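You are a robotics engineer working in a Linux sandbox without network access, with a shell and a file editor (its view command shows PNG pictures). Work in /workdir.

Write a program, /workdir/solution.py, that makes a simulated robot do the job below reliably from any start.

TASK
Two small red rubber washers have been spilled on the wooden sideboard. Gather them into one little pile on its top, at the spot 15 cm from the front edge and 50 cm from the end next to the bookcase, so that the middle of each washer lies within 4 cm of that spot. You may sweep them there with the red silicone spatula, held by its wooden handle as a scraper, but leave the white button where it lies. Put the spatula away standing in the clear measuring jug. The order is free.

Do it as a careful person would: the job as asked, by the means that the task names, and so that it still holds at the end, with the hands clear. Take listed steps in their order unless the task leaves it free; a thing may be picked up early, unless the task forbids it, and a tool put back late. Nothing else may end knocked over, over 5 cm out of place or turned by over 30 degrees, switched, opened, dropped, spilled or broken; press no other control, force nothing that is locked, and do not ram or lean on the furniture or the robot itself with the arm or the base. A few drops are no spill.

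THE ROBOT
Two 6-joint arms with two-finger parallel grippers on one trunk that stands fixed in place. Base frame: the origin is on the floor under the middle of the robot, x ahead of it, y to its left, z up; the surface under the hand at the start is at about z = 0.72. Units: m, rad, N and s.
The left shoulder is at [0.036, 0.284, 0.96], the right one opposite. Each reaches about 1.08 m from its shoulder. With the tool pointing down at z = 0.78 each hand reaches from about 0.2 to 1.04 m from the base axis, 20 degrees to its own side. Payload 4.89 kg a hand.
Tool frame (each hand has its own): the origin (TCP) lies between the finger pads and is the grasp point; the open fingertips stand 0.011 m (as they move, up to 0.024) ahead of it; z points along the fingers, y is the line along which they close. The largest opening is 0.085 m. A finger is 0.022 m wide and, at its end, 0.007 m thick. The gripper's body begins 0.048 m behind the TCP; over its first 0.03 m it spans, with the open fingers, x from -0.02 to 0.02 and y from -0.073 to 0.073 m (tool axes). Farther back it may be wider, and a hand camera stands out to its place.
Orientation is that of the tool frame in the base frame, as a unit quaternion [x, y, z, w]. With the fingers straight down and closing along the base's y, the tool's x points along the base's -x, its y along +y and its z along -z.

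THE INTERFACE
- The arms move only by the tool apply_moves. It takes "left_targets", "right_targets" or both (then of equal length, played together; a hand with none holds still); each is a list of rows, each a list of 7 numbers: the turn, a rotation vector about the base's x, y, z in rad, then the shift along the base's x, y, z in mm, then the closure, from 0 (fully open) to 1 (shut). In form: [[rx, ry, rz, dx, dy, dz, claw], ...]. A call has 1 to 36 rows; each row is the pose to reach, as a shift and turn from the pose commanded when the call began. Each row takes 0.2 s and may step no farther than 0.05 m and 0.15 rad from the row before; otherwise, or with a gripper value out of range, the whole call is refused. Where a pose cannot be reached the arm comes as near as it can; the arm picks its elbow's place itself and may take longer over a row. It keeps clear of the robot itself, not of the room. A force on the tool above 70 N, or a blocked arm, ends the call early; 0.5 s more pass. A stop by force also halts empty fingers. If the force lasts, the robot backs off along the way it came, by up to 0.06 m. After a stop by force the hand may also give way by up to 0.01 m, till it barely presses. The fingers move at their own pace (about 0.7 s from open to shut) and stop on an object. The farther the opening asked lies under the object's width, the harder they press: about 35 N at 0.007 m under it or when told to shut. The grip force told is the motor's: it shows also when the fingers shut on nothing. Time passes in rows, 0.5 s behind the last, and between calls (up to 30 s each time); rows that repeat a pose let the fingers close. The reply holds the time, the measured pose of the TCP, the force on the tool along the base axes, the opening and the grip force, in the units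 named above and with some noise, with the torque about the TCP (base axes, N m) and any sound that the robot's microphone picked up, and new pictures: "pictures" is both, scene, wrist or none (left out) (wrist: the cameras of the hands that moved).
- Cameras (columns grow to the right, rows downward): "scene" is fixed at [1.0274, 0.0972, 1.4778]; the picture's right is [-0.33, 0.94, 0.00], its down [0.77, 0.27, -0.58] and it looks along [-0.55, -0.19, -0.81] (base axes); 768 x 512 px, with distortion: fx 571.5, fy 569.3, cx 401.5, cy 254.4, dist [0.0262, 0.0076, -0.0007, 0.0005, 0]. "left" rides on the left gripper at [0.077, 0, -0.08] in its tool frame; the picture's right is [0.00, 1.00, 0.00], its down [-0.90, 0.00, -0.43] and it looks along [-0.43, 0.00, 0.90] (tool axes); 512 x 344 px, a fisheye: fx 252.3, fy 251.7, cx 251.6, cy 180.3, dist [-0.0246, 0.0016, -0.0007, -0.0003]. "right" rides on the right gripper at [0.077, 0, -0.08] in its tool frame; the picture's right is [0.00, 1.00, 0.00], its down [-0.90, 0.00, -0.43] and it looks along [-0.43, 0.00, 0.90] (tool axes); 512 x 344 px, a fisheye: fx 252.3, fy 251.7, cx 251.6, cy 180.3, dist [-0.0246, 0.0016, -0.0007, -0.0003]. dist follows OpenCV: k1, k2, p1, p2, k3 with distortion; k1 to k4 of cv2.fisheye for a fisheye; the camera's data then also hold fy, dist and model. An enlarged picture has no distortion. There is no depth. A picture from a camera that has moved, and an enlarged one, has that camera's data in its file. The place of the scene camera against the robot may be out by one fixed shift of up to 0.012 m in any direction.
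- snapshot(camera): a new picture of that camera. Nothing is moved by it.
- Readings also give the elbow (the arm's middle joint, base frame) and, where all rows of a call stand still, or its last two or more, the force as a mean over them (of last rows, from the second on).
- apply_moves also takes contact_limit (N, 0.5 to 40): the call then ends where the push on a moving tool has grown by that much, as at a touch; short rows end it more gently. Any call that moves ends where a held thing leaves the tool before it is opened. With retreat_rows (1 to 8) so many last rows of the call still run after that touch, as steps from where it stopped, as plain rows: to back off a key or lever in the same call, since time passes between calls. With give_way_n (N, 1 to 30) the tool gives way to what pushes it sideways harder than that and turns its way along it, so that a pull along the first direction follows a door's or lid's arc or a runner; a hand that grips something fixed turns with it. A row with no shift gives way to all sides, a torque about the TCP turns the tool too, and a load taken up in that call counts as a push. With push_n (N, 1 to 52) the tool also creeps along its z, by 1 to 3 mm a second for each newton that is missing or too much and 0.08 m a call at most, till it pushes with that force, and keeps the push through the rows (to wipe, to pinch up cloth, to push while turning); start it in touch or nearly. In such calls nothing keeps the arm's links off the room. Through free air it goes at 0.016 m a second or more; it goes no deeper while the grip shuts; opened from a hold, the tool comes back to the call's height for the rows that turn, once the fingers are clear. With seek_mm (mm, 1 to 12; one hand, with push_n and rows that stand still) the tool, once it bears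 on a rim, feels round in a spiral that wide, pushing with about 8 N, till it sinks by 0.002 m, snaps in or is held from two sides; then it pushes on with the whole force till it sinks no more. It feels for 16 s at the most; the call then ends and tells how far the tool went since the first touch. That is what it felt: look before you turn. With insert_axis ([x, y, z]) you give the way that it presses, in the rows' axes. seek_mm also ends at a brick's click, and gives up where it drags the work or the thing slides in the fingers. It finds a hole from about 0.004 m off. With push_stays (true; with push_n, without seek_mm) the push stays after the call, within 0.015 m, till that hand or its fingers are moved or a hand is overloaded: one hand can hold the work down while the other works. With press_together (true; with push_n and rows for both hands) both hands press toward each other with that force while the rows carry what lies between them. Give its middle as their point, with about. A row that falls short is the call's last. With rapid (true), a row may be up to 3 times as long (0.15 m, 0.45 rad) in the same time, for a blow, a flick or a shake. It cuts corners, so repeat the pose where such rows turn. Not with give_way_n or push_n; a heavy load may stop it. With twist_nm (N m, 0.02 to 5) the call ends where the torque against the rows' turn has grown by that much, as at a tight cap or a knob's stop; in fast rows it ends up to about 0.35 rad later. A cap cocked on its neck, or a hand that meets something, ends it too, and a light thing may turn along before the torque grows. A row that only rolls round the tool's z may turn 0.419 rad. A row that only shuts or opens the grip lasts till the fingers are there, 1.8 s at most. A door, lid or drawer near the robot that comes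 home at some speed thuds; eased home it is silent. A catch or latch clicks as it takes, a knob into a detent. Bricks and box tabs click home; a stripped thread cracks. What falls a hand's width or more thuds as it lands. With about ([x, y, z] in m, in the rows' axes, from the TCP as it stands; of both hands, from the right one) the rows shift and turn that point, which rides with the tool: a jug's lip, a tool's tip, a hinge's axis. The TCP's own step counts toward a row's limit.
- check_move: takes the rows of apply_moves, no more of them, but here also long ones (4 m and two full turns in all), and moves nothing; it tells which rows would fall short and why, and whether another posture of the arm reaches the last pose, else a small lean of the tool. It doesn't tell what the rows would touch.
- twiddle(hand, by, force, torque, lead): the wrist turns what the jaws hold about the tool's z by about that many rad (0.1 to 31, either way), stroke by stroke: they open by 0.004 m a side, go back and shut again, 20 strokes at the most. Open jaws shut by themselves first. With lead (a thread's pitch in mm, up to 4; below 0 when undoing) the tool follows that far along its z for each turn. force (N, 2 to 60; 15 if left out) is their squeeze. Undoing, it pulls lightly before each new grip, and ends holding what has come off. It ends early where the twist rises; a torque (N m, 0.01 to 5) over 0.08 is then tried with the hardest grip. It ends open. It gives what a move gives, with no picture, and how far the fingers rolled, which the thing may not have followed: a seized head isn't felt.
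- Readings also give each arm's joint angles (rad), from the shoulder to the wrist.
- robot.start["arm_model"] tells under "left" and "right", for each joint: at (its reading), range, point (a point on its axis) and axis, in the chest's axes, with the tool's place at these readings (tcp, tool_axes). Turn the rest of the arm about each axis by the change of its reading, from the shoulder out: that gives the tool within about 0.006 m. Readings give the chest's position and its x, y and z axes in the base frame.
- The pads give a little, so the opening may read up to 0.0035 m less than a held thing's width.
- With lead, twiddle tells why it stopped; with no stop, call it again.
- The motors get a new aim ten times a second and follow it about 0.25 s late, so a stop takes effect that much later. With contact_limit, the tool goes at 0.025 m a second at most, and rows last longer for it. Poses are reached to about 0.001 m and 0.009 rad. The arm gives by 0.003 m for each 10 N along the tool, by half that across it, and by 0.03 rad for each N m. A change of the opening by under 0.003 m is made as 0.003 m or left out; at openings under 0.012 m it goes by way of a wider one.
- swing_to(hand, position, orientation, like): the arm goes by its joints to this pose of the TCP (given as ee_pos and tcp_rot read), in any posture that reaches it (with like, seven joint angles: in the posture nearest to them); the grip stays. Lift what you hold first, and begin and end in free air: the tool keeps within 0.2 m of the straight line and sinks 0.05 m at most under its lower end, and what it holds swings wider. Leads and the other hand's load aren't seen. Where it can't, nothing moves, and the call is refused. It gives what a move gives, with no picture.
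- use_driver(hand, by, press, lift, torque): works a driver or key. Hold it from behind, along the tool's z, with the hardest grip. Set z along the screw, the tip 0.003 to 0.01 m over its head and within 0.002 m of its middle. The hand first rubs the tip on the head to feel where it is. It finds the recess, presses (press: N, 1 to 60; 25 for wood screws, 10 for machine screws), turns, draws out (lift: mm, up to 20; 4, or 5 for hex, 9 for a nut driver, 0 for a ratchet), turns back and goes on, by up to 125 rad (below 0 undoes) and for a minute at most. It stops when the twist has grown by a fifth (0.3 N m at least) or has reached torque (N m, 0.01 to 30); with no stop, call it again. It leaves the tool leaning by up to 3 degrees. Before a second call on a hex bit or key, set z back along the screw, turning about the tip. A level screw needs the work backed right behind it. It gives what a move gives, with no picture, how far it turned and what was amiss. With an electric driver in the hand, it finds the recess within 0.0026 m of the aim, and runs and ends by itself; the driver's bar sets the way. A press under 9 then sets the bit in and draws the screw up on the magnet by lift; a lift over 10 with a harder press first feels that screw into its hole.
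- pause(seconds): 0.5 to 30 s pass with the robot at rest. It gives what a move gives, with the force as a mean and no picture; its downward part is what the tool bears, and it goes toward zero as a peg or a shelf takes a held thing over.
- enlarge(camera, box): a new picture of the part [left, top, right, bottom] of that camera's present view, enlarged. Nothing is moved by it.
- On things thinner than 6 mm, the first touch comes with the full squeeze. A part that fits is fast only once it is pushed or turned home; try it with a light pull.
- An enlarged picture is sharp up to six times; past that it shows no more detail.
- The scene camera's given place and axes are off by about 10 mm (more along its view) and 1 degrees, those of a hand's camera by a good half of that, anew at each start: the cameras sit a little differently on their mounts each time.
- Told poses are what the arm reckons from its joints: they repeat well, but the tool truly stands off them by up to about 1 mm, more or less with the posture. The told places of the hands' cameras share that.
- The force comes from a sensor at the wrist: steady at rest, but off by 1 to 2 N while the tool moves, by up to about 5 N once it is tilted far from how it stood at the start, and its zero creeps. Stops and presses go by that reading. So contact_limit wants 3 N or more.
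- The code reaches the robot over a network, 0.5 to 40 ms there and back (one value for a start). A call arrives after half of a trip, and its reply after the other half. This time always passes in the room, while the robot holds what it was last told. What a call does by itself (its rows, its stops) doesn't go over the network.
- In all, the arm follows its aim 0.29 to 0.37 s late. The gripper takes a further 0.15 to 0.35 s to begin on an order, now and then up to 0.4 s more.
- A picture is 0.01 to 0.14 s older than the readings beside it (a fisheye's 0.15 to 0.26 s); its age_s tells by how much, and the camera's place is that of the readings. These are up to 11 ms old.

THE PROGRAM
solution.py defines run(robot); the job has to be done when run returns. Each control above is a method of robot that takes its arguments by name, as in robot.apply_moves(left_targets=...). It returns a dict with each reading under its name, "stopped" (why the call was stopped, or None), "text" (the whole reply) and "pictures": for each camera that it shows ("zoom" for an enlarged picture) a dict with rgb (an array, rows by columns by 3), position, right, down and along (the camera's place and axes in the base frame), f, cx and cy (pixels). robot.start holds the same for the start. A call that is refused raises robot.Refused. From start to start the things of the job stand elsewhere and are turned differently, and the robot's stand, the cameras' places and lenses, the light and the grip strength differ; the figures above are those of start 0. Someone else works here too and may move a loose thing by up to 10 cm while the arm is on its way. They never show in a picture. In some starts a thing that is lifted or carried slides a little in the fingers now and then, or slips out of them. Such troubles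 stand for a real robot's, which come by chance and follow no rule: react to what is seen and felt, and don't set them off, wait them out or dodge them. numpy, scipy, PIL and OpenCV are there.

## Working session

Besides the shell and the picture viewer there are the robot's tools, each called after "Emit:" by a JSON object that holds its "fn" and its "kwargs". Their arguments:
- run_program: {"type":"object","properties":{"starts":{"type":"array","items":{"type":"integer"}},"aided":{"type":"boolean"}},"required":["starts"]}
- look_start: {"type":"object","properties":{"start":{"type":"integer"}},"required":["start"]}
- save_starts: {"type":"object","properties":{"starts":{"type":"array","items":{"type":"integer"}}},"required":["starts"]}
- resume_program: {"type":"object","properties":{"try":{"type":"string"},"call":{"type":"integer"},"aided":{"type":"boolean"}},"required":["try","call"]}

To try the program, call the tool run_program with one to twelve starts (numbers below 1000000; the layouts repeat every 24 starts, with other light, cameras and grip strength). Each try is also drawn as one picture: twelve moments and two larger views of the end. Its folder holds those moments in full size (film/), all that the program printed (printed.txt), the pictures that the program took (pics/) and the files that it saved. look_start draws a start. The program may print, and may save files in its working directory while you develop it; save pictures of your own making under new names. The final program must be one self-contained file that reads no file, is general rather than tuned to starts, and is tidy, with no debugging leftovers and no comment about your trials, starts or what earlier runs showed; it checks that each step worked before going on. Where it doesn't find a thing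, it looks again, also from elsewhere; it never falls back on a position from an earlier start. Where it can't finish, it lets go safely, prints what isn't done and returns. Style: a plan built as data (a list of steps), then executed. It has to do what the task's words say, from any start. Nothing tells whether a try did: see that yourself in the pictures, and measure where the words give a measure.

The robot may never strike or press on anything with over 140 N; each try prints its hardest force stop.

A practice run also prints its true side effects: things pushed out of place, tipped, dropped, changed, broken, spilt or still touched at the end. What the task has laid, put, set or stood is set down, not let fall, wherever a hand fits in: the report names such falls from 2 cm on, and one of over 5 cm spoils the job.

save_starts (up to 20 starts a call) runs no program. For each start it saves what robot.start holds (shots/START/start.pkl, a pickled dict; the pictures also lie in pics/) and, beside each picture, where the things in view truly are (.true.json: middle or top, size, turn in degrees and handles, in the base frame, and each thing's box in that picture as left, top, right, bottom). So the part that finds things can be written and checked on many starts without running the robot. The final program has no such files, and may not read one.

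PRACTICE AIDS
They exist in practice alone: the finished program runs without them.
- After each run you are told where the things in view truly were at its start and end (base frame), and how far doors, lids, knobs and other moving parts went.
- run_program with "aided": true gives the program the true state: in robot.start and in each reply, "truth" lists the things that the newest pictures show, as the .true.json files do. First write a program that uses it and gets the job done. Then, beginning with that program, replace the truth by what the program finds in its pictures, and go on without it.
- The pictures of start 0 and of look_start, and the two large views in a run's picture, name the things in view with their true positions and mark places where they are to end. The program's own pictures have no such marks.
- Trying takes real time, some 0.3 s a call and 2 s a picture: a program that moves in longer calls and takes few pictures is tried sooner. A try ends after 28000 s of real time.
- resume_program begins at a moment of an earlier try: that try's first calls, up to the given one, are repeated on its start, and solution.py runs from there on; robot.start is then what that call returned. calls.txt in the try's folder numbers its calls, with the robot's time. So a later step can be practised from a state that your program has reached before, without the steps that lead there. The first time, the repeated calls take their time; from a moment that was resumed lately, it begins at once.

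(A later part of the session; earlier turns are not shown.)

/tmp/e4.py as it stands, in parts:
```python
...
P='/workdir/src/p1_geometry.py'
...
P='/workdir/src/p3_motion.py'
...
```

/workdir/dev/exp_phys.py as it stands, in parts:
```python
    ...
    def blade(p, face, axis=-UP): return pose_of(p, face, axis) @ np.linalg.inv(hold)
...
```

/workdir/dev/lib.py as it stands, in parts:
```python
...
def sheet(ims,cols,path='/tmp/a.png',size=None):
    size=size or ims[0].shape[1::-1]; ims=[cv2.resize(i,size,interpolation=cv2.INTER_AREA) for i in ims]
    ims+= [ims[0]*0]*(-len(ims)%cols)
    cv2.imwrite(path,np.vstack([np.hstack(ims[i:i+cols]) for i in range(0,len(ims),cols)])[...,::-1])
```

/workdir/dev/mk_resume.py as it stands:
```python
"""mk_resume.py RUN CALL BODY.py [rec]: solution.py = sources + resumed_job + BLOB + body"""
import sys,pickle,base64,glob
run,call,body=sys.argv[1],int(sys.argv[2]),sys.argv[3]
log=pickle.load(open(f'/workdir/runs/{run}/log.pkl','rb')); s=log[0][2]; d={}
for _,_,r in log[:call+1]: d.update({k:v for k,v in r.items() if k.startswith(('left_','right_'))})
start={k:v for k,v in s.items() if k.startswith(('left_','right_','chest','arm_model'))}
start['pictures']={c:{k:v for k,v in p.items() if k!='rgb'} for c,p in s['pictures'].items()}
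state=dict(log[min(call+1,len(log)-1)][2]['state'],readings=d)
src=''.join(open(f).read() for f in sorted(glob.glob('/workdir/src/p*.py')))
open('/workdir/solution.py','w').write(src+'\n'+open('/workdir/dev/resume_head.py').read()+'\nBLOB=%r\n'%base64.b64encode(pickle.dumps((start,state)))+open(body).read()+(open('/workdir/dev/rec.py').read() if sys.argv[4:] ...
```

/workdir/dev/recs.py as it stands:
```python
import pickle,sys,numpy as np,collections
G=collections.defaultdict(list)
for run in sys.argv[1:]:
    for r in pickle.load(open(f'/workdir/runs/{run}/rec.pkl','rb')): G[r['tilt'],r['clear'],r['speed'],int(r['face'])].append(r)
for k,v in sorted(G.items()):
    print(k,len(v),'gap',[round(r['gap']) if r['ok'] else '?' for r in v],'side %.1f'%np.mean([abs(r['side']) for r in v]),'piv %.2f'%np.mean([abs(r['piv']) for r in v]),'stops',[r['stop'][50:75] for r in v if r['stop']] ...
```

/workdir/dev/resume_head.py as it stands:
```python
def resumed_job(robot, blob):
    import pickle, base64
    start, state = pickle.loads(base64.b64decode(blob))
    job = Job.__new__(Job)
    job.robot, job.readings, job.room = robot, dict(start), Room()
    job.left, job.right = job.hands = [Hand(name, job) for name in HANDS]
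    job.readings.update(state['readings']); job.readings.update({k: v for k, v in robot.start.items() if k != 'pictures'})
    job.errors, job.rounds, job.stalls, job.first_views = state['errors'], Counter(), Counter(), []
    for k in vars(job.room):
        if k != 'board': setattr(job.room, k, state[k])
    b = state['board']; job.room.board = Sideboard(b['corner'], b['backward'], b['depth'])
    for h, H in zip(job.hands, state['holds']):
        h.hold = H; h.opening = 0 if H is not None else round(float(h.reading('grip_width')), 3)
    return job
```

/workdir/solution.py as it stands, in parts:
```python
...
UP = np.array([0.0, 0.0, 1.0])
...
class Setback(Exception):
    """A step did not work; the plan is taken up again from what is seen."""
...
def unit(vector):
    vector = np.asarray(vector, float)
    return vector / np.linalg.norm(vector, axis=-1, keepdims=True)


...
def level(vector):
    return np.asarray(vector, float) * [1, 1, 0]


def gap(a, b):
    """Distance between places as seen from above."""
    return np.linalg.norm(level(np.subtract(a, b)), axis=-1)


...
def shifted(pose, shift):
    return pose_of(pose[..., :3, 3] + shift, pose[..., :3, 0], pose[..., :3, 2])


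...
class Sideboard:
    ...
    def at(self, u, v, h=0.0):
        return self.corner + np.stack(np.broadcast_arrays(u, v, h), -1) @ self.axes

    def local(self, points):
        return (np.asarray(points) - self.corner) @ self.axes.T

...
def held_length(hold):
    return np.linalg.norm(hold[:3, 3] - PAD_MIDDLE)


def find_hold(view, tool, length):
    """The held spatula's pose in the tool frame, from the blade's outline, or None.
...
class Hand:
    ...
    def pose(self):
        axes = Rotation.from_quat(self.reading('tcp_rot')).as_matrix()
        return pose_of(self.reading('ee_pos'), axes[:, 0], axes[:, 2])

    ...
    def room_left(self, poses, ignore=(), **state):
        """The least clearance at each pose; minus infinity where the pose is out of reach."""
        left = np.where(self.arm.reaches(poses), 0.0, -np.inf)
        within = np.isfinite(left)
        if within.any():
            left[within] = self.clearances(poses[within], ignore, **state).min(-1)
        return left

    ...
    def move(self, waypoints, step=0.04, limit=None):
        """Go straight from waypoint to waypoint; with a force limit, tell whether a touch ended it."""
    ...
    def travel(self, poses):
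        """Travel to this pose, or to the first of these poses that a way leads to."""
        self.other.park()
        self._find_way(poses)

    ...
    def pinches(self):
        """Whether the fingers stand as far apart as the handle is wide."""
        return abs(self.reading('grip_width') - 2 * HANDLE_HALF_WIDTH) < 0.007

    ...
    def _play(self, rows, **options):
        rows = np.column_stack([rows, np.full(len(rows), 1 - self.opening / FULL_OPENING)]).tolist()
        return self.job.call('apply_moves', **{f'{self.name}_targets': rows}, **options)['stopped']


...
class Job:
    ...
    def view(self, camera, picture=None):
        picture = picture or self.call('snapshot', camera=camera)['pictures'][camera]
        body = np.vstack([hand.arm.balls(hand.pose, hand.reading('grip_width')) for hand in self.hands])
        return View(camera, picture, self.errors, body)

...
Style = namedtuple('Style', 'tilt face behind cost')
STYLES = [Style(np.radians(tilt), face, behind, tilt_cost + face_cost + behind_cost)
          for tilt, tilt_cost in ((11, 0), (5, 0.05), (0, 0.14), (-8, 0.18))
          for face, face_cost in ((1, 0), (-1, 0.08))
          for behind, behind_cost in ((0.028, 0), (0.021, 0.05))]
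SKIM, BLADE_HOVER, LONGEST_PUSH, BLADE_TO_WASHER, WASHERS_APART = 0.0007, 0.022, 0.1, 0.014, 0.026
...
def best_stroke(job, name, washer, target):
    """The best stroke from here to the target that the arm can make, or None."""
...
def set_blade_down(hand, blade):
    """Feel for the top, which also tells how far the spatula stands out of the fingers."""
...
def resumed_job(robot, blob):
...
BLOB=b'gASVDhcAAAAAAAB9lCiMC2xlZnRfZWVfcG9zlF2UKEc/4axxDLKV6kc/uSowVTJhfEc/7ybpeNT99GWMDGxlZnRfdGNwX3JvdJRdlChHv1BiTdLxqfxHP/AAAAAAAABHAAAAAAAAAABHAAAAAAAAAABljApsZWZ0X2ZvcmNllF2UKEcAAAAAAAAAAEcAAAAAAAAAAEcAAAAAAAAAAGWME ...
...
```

Emit:
{"fn": "resume_program", "kwargs": {"try": "013_start27", "call": 43}}

```text
start 27: the program ran to its end; ended at 111 s after 27 calls; force stops 0; side effects: bowl scraper is still touched; picture: runs/018_start27/film.png
truly, at the start (base frame, m): tap washer middle [0.364, -0.415, 0.722], turned -102.0 degrees; teak sideboard top top [0.971, 0.019, 0.72], turned -135.0 degrees; tap washer middle [0.626, -0.173, 0.722], turned -67.0 degrees; silicone spatula middle [0.737, -0.072, 0.726], turned 133.0 degrees; water jug top [1.051, 0.141, 0.724], turned -151.0 degrees; metronome rod middle [0.486, -0.373, 0.855], turned to 0.0 degrees (shut -32.0, open 32.0); metronome middle [0.53, -0.417, 0.825], turned -135.0 degrees; coat button middle [0.667, -0.393, 0.722], turned 45.0 degrees; metronome catch middle [0.481, -0.368, 0.782], slid to 0.0 (shut 0.0, open 0.04); top teak sideboard drawer middle [0.551, -0.306, 0.597], slid to 0.0 (shut 0.0, open 0.338)
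truly, at the end (base frame, m): tap washer middle [0.364, -0.415, 0.722], turned -102.0 degrees; teak sideboard top top [0.971, 0.019, 0.72], turned -135.0 degrees; tap washer middle [0.69, -0.148, 0.722], turned -68.0 degrees; silicone spatula middle [0.641, -0.168, 0.852], turned 21.0 degrees; water jug top [1.051, 0.141, 0.724], turned -151.0 degrees; top teak sideboard drawer middle [0.551, -0.306, 0.597], slid to 0.0 (shut 0.0, open 0.338); metronome rod middle [0.486, -0.373, 0.855], turned to 0.0 degrees (shut -32.0, open 32.0); metronome catch middle [0.481, -0.368, 0.782], slid to 0.0 (shut 0.0, open 0.04); metronome middle [0.53, -0.417, 0.825], turned -135.0 degrees; coat button middle [0.667, -0.393, 0.722], turned 45.0 degrees; middle teak sideboard drawer middle [0.551, -0.306, 0.431], slid to 0.0 (shut 0.0, open 0.338)
truly, parts that move: metronome rod turns from -32 (shut) to 32 (open) degrees: 0 at the start, 0 to 0 on the way, 0 at the end; metronome catch slides from 0 (shut) to 40 (open) mm: 0 at the start, 0 to 0 on the way, 0 at the end; top teak sideboard drawer slides from 0 (shut) to 338 (open) mm: 0 at the start, 0 to 0 on the way, 0 at the end; metronome key turns from 0 (shut) to 360 (open) degrees: 0 at the start, 0 to 0 on the way, 0 at the end; middle teak sideboard drawer slides from 0 (shut) to 338 (open) mm: 0 at the start, 0 to 0 on the way, 0 at the end
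the right arm did not get through: None [0.4079553  0.01634739 0.0403    ] [ 0.54190234 -0.70425472 -0.45865798] [0.703, 0.859, 0.0, 1.862, 2.634, 2.663, 1.663] and out of reach, approached as far as the arm can: row 22 (row 22: the arm would meet the robot's body; short by 0.015 m and 0.0 rad)
right joints allow a turn about the tool's z of: [1.396, 0.0]
chest position: [-0.0001, -0.0, 0.9602]
chest axes: [[1.0, 0.0, 0.0], [0.0, 1.0, 0.0], [0.0, 0.0, 1.0]]
the right arm did not get through: None [0.40774304 0.01613539 0.0402    ] [ 0.54393076 -0.7031382  -0.45796942] [0.703, 0.86, 0.0, 1.864, 2.639, 2.663, 1.662]  hand out of reach, approached as far as the arm can: row 1 (row 1: the arm would meet the robot's body; short by 0.022 m and 0.0 rad)
right joints allow a turn about the tool's z of: [1.396, 0.0]
chest position: [-0.0001, -0.0, 0.9602]
chest axes: [[1.0, 0.0, 0.0], [0.0, 1.0, 0.0], [0.0, 0.0, 1.0]]
the right arm did not get through: None [0.40774304 0.01613539 0.0403    ] [ 0.54393076 -0.7031382  -0.45796942] [0.703, 0.859, 0.0, 1.864, 2.639, 2.663, 1.662]  hand out of reach, approached as far as the arm can: row 1 (row 1: the arm would meet the robot's body; short by 0.023 m and 0.0 rad)
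right joints allow a turn about the tool's z of: [1.396, 0.0]
chest position: [-0.0001, -0.0, 0.9602]
chest axes: [[1.0, 0.0, 0.0], [0.0, 1.0, 0.0], [0.0, 0.0, 1.0]]
None 0.9457 [-0.3, 0.4, 0.0]
None 0.9453 [-0.9, 0.3, 0.2]
None 0.9453 [-0.5, 0.0, 0.3]
None 0.9449 [-1.1, 0.3, -0.1]
None 0.9458 [-0.5, 0.5, 0.1]
None 0.9455 [-1.0, 0.4, -0.5]
None 0.9456 [-0.6, 0.4, -0.2]
None 0.946 [-1.1, 0.3, 0.3]
None 0.9456 [-1.2, 0.2, 0.2]
None 0.9455 [-1.0, -0.1, 0.1]
```

```bash
cd /workdir && ls runs/018_start27/pics | grep png | head -20 && python - <<'EOF'
exec(open('dev/lib.py').read())
fs=sorted(glob.glob('runs/018_start27/pics/*zoom*.png'))
ims=[cv2.imread(f)[...,::-1] for f in fs]; print(len(ims),ims[0].shape)
ims=[np.clip(255*(i/255.)**.6,0,255).astype(np.uint8) for i in ims]
sheet(ims[:12],4,size=(380,380))
EOF
```

```text
064_right.png
065_zoom.png
067_zoom.png
069_zoom.png
072_zoom.png
074_zoom.png
076_zoom.png
078_zoom.png
081_zoom.png
083_zoom.png
085_zoom.png
087_zoom.png
090_zoom.png
12 (512, 512, 3)
```

View /tmp/a.png

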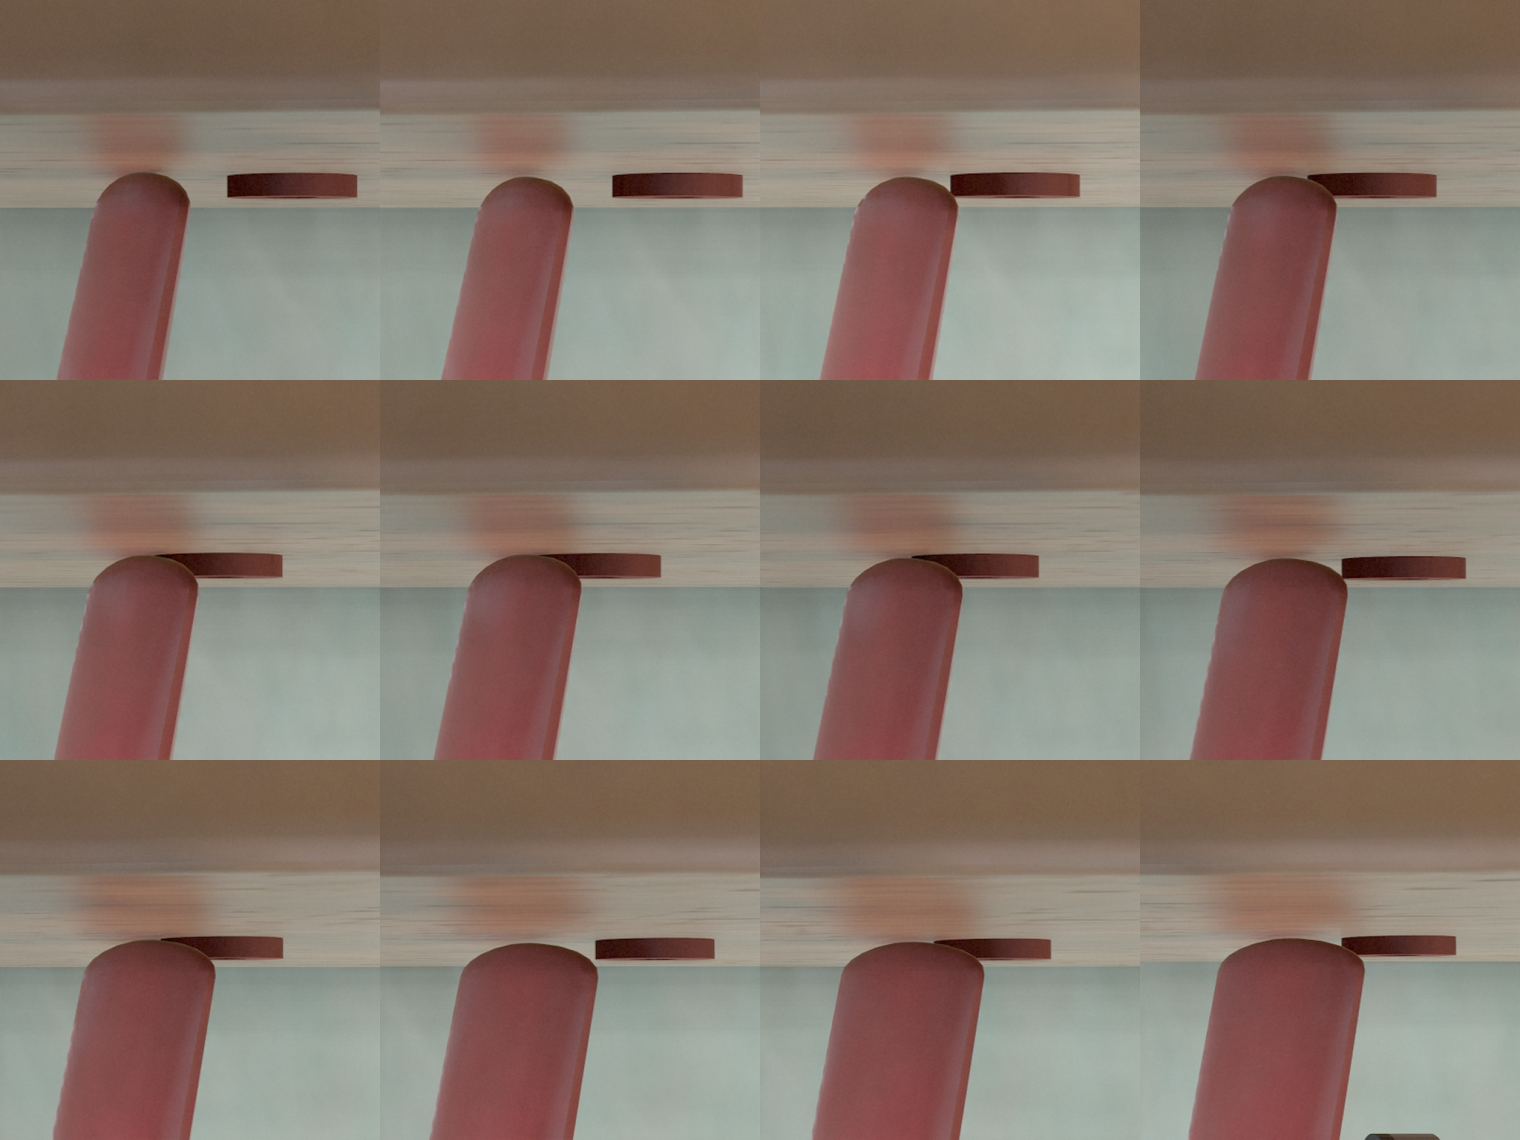

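```bash
cd /workdir; cat > dev/exp_push4.py <<'EOF'
import pickle
# name: (speed profile, clear start, clear end, lateral)
A={'v5':(5,.7,.7,0),'v12':(12,.7,.7,0),'v25up':(25,.4,1.9,0),'v12up':(12,.4,1.9,0),'ramp':(0,.7,.7,0),'v12hi':(12,1.4,1.4,0),'v25lat':(25,.7,.7,14)}
B={'v12':A['v12'],'v25up':A['v25up']}
JOBS=[(11,A,4),(2,B,6),(22,B,6),(11,A,5)]
def run(robot):
    job=resumed_job(robot,BLOB); hand,room=job.left,job.room; b=room.board; rec=[]
    name=max(room.washers,key=lambda n:b.local(room.washers[n])[0]); yaw=[0]
    def see(guess):
        for cam in('left','scene'):
            r=job.call('snapshot',camera=cam)
            if cam=='left':
                H=find_hold(job.view('left',r['pictures']['left']),hand.pose,held_length(hand.hold)); hand.hold=hand.hold if H is None else H
            w=[t for t in r['truth'] if t['name']=='tap washer' and b.local(t['centre'])[0]>.15]
            if w: room.washers[name]=np.array(w[0]['centre']); yaw.append((w[0]['yaw'],w[0]['tilt'])); return True
        room.washers[name]=guess; return False
    try:
      for tilt,S,count in JOBS:
        todo=list(S)*count; STYLES[:]=[Style(np.radians(tilt),f,.026,.1*(f<0)) for f in(1,-1)]; down=False; fails=0
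        while todo and fails<3:
            w=room.washers[name]
            if not down:
                target=b.at(.36 if b.local(w)[0]>.5 else .66,.15,.002); way=unit(level(target-w))
                st=best_stroke(job,name,w,w+.05*way)
                for other in(11,5):
                    if st is None:
                        keep=list(STYLES); STYLES[:]=[Style(np.radians(other),f,.026,0) for f in(1,-1)]; st=best_stroke(job,name,w,w+.05*way); STYLES[:]=keep
                if st is None: fails+=1; print('none',b.local(w)); continue
                st2=best_stroke(job,name,w,w+min(.2,gap(w,target))*way); st=st2 or st
                hand.travel(shifted(st.blade@np.linalg.inv(hand.hold),BLADE_HOVER*UP)); see(w); set_blade_down(hand,st.blade); z0=hand.pose[2,3]; down=True
            key=todo.pop(0); v,c0,c1,lat=S[key]; across=np.cross(UP,way)
            off=level(w-hand.tip); side=(off@across-lat/2000)*across; back=(off@way-.019)*way; P=hand.pose; dz=(z0+c0/1000-P[2,3])*UP
            a0=np.arctan2(hand.hold[0,2],hand.hold[2,2]); y0=yaw[-1]
            if v: s=np.arange(1,np.ceil(40/(v*.2))+1)*v*.2
            else: s=np.cumsum([1]*9+[1.5,2,2.5,3,4,5,5,5,5])
            pre=[min(off@way-.019,0)*way+dz]*2+[back+side+dz]*2
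            pts=np.array(pre+[back+side+dz+x/1000*way+x/s[-1]*((c1-c0)*UP+lat*across)/1000 for x in s])
            stop=None
            for k in range(0,len(pts),36):
                if not stop: stop=hand._play(np.hstack([0*pts[k:k+36],1000*(pts[k:k+36]+P[:3,3]-hand.pose[:3,3])]),contact_limit=4)
            if not hand.pinches(): raise Setback('slip')
            ok=see(hand.tip+.014*way); off=level(room.washers[name]-hand.tip)
            rec.append(dict(tilt=round(np.degrees(st.style.tilt)),clear=key,speed='',face=1,ok=ok,gap=1000*off@way,side=1000*off@across,stop=stop or '',yaw=(y0,yaw[-1]),piv=np.degrees(np.arctan2(hand.hold[0,2],hand.hold[2,2])-a0)))
            ahead=shifted(hand.pose,np.array([.03,.06])[:,None]*way+.002*UP)
            if stop or not ok or not .008<off@way<.05 or abs(rec[-1]['side'])>25 or not todo or gap(room.washers[name],target)<=.04 or hand.room_left(ahead,(0,1)).min()<-.005:
                hand.move(shifted(hand.pose,np.array([0.002,BLADE_HOVER])[:,None]*UP-0.008*way),0.012); down=False
                if not ok: see(room.washers[name])
            pickle.dump(rec,open('rec.pkl','wb'))
    except Setback as e: print('setback',e,len(rec))
EOF
python dev/mk_resume.py 013_start27 40 dev/exp_push4.py && python -c "exec(open('solution.py').read())"
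```

```text
(no output)
```

Emit:
{"fn": "resume_program", "kwargs": {"try": "013_start27", "call": 40, "aided": true}}

```text
start 27: the program ran to its end; ended at 411 s after 140 calls; force stops 0; side effects: bowl scraper is still touched; picture: runs/019_start27/film.png
truly, at the start (base frame, m): tap washer middle [0.364, -0.415, 0.722], turned -102.0 degrees; teak sideboard top top [0.971, 0.019, 0.72], turned -135.0 degrees; tap washer middle [0.626, -0.173, 0.722], turned -67.0 degrees; silicone spatula middle [0.737, -0.072, 0.726], turned 133.0 degrees; water jug top [1.051, 0.141, 0.724], turned -151.0 degrees; metronome rod middle [0.486, -0.373, 0.855], turned to 0.0 degrees (shut -32.0, open 32.0); metronome middle [0.53, -0.417, 0.825], turned -135.0 degrees; coat button middle [0.667, -0.393, 0.722], turned 45.0 degrees; metronome catch middle [0.481, -0.368, 0.782], slid to 0.0 (shut 0.0, open 0.04); top teak sideboard drawer middle [0.551, -0.306, 0.597], slid to 0.0 (shut 0.0, open 0.338)
truly, at the end (base frame, m): tap washer middle [0.364, -0.415, 0.722], turned -102.0 degrees; teak sideboard top top [0.971, 0.019, 0.72], turned -135.0 degrees; tap washer middle [0.8, -0.046, 0.722], turned -63.0 degrees; silicone spatula middle [0.743, -0.103, 0.867], turned 44.0 degrees; water jug top [1.051, 0.141, 0.724], turned -151.0 degrees; metronome rod middle [0.486, -0.373, 0.855], turned to 0.0 degrees (shut -32.0, open 32.0); coat button middle [0.667, -0.393, 0.722], turned 45.0 degrees; metronome catch middle [0.481, -0.368, 0.782], slid to 0.0 (shut 0.0, open 0.04); metronome middle [0.53, -0.417, 0.825], turned -135.0 degrees; top teak sideboard drawer middle [0.551, -0.306, 0.597], slid to 0.0 (shut 0.0, open 0.338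); book middle [0.338, -0.687, 1.216], turned -135.0 degrees
truly, parts that move: metronome rod turns from -32 (shut) to 32 (open) degrees: 0 at the start, 0 to 0 on the way, 0 at the end; metronome catch slides from 0 (shut) to 40 (open) mm: 0 at the start, 0 to 0 on the way, 0 at the end; top teak sideboard drawer slides from 0 (shut) to 338 (open) mm: 0 at the start, 0 to 0 on the way, 0 at the end; metronome key turns from 0 (shut) to 360 (open) degrees: 0 at the start, 0 to 0 on the way, 0 at the end
none [0.63247262 0.14688042 0.002     ]
none [0.63247262 0.14688042 0.002     ]
none [0.63247262 0.14688042 0.002     ]
none [0.63247262 0.14688042 0.002     ]
none [0.63247262 0.14688042 0.002     ]
none [0.63247262 0.14688042 0.002     ]
```

```bash
cd /workdir && wc -l src/* && OMP_NUM_THREADS=1 python dev/recs.py 019_start27 | cut -c1-200 | tail -60
```

```text
  287 src/p1_geometry.py
  485 src/p2_vision.py
  231 src/p3_motion.py
  180 src/p4_looking.py
  174 src/p5_spatula.py
  161 src/p6_sweep.py
  118 src/p7_plan.py
 1636 total
(2, 'v12', '', 1) 6 gap [15, 16, 16, 18, 18, 22] side 2.2 piv 1.17 stops []
(2, 'v25up', '', 1) 6 gap [15, 16, 15, 15, 14, 16] side 1.4 piv 1.77 stops []
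(5, 'v12hi', '', 1) 1 gap [15] side 2.6 piv 0.21 stops []
(5, 'v25lat', '', 1) 1 gap [17] side 6.3 piv 0.14 stops []
(11, 'ramp', '', 1) 4 gap [17, 27, 32, 27] side 2.2 piv 0.15 stops []
(11, 'v12', '', 1) 4 gap [15, 20, 30, 19] side 1.8 piv 0.15 stops []
(11, 'v12hi', '', 1) 3 gap [19, 28, 28] side 2.3 piv 0.13 stops []
(11, 'v12up', '', 1) 4 gap [16, 18, 14, 15] side 1.4 piv 0.16 stops []
(11, 'v25lat', '', 1) 3 gap [18, 24, 14] side 7.1 piv 0.27 stops []
(11, 'v25up', '', 1) 4 gap [15, 14, 14, 26] side 1.7 piv 0.55 stops []
(11, 'v5', '', 1) 4 gap [15, 20, 20, 24] side 2.1 piv 0.21 stops []
(22, 'v12', '', 1) 2 gap [15, 21] side 0.7 piv 0.14 stops []
(22, 'v25up', '', 1) 2 gap [15, 23] side 0.6 piv 0.13 stops []
```

```bash
cd /workdir && cat dev/exp_push4.py && cat dev/recs.py && cat dev/build.sh
```

```text
import pickle
# name: (speed profile, clear start, clear end, lateral)
A={'v5':(5,.7,.7,0),'v12':(12,.7,.7,0),'v25up':(25,.4,1.9,0),'v12up':(12,.4,1.9,0),'ramp':(0,.7,.7,0),'v12hi':(12,1.4,1.4,0),'v25lat':(25,.7,.7,14)}
B={'v12':A['v12'],'v25up':A['v25up']}
JOBS=[(11,A,4),(2,B,6),(22,B,6),(11,A,5)]
def run(robot):
    job=resumed_job(robot,BLOB); hand,room=job.left,job.room; b=room.board; rec=[]
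    name=max(room.washers,key=lambda n:b.local(room.washers[n])[0]); yaw=[0]
    def see(guess):
        for cam in('left','scene'):
            r=job.call('snapshot',camera=cam)
            if cam=='left':
                H=find_hold(job.view('left',r['pictures']['left']),hand.pose,held_length(hand.hold)); hand.hold=hand.hold if H is None else H
            w=[t for t in r['truth'] if t['name']=='tap washer' and b.local(t['centre'])[0]>.15]
            if w: room.washers[name]=np.array(w[0]['centre']); yaw.append((w[0]['yaw'],w[0]['tilt'])); return True
        room.washers[name]=guess; return False
    try:
      for tilt,S,count in JOBS:
        todo=list(S)*count; STYLES[:]=[Style(np.radians(tilt),f,.026,.1*(f<0)) for f in(1,-1)]; down=False; fails=0
        while todo and fails<3:
            w=room.washers[name]
            if not down:
                target=b.at(.36 if b.local(w)[0]>.5 else .66,.15,.002); way=unit(level(target-w))
                st=best_stroke(job,name,w,w+.05*way)
                for other in(11,5):
                    if st is None:
                        keep=list(STYLES); STYLES[:]=[Style(np.radians(other),f,.026,0) for f in(1,-1)]; st=best_stroke(job,name,w,w+.05*way); STYLES[:]=keep
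                if st is None: fails+=1; print('none',b.local(w)); continue
                st2=best_stroke(job,name,w,w+min(.2,gap(w,target))*way); st=st2 or st
                hand.travel(shifted(st.blade@np.linalg.inv(hand.hold),BLADE_HOVER*UP)); see(w); set_blade_down(hand,st.blade); z0=hand.pose[2,3]; down=True
            key=todo.pop(0); v,c0,c1,lat=S[key]; across=np.cross(UP,way)
            off=level(w-hand.tip); side=(off@across-lat/2000)*across; back=(off@way-.019)*way; P=hand.pose; dz=(z0+c0/1000-P[2,3])*UP
            a0=np.arctan2(hand.hold[0,2],hand.hold[2,2]); y0=yaw[-1]
            if v: s=np.arange(1,np.ceil(40/(v*.2))+1)*v*.2
            else: s=np.cumsum([1]*9+[1.5,2,2.5,3,4,5,5,5,5])
            pre=[min(off@way-.019,0)*way+dz]*2+[back+side+dz]*2
            pts=np.array(pre+[back+side+dz+x/1000*way+x/s[-1]*((c1-c0)*UP+lat*across)/1000 for x in s])
            stop=None
            for k in range(0,len(pts),36):
                if not stop: stop=hand._play(np.hstack([0*pts[k:k+36],1000*(pts[k:k+36]+P[:3,3]-hand.pose[:3,3])]),contact_limit=4)
            if not hand.pinches(): raise Setback('slip')
            ok=see(hand.tip+.014*way); off=level(room.washers[name]-hand.tip)
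            rec.append(dict(tilt=round(np.degrees(st.style.tilt)),clear=key,speed='',face=1,ok=ok,gap=1000*off@way,side=1000*off@across,stop=stop or '',yaw=(y0,yaw[-1]),piv=np.degrees(np.arctan2(hand.hold[0,2],hand.hold[2,2])-a0)))
            ahead=shifted(hand.pose,np.array([.03,.06])[:,None]*way+.002*UP)
            if stop or not ok or not .008<off@way<.05 or abs(rec[-1]['side'])>25 or not todo or gap(room.washers[name],target)<=.04 or hand.room_left(ahead,(0,1)).min()<-.005:
                hand.move(shifted(hand.pose,np.array([0.002,BLADE_HOVER])[:,None]*UP-0.008*way),0.012); down=False
                if not ok: see(room.washers[name])
            pickle.dump(rec,open('rec.pkl','wb'))
    except Setback as e: print('setback',e,len(rec))
import pickle,sys,numpy as np,collections
G=collections.defaultdict(list)
for run in sys.argv[1:]:
    for r in pickle.load(open(f'/workdir/runs/{run}/rec.pkl','rb')): G[r['tilt'],r['clear'],r['speed'],int(r['face'])].append(r)
for k,v in sorted(G.items()):
    print(k,len(v),'gap',[round(r['gap']) if r['ok'] else '?' for r in v],'side %.1f'%np.mean([abs(r['side']) for r in v]),'piv %.2f'%np.mean([abs(r['piv']) for r in v]),'stops',[r['stop'][50:75] for r in v if r['stop']])
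cd /workdir; cat src/p*.py > solution.py; [ "$1" = final ] || cat dev/rec.py >> solution.py; python3 -c "exec(open('/workdir/solution.py').read())"
```

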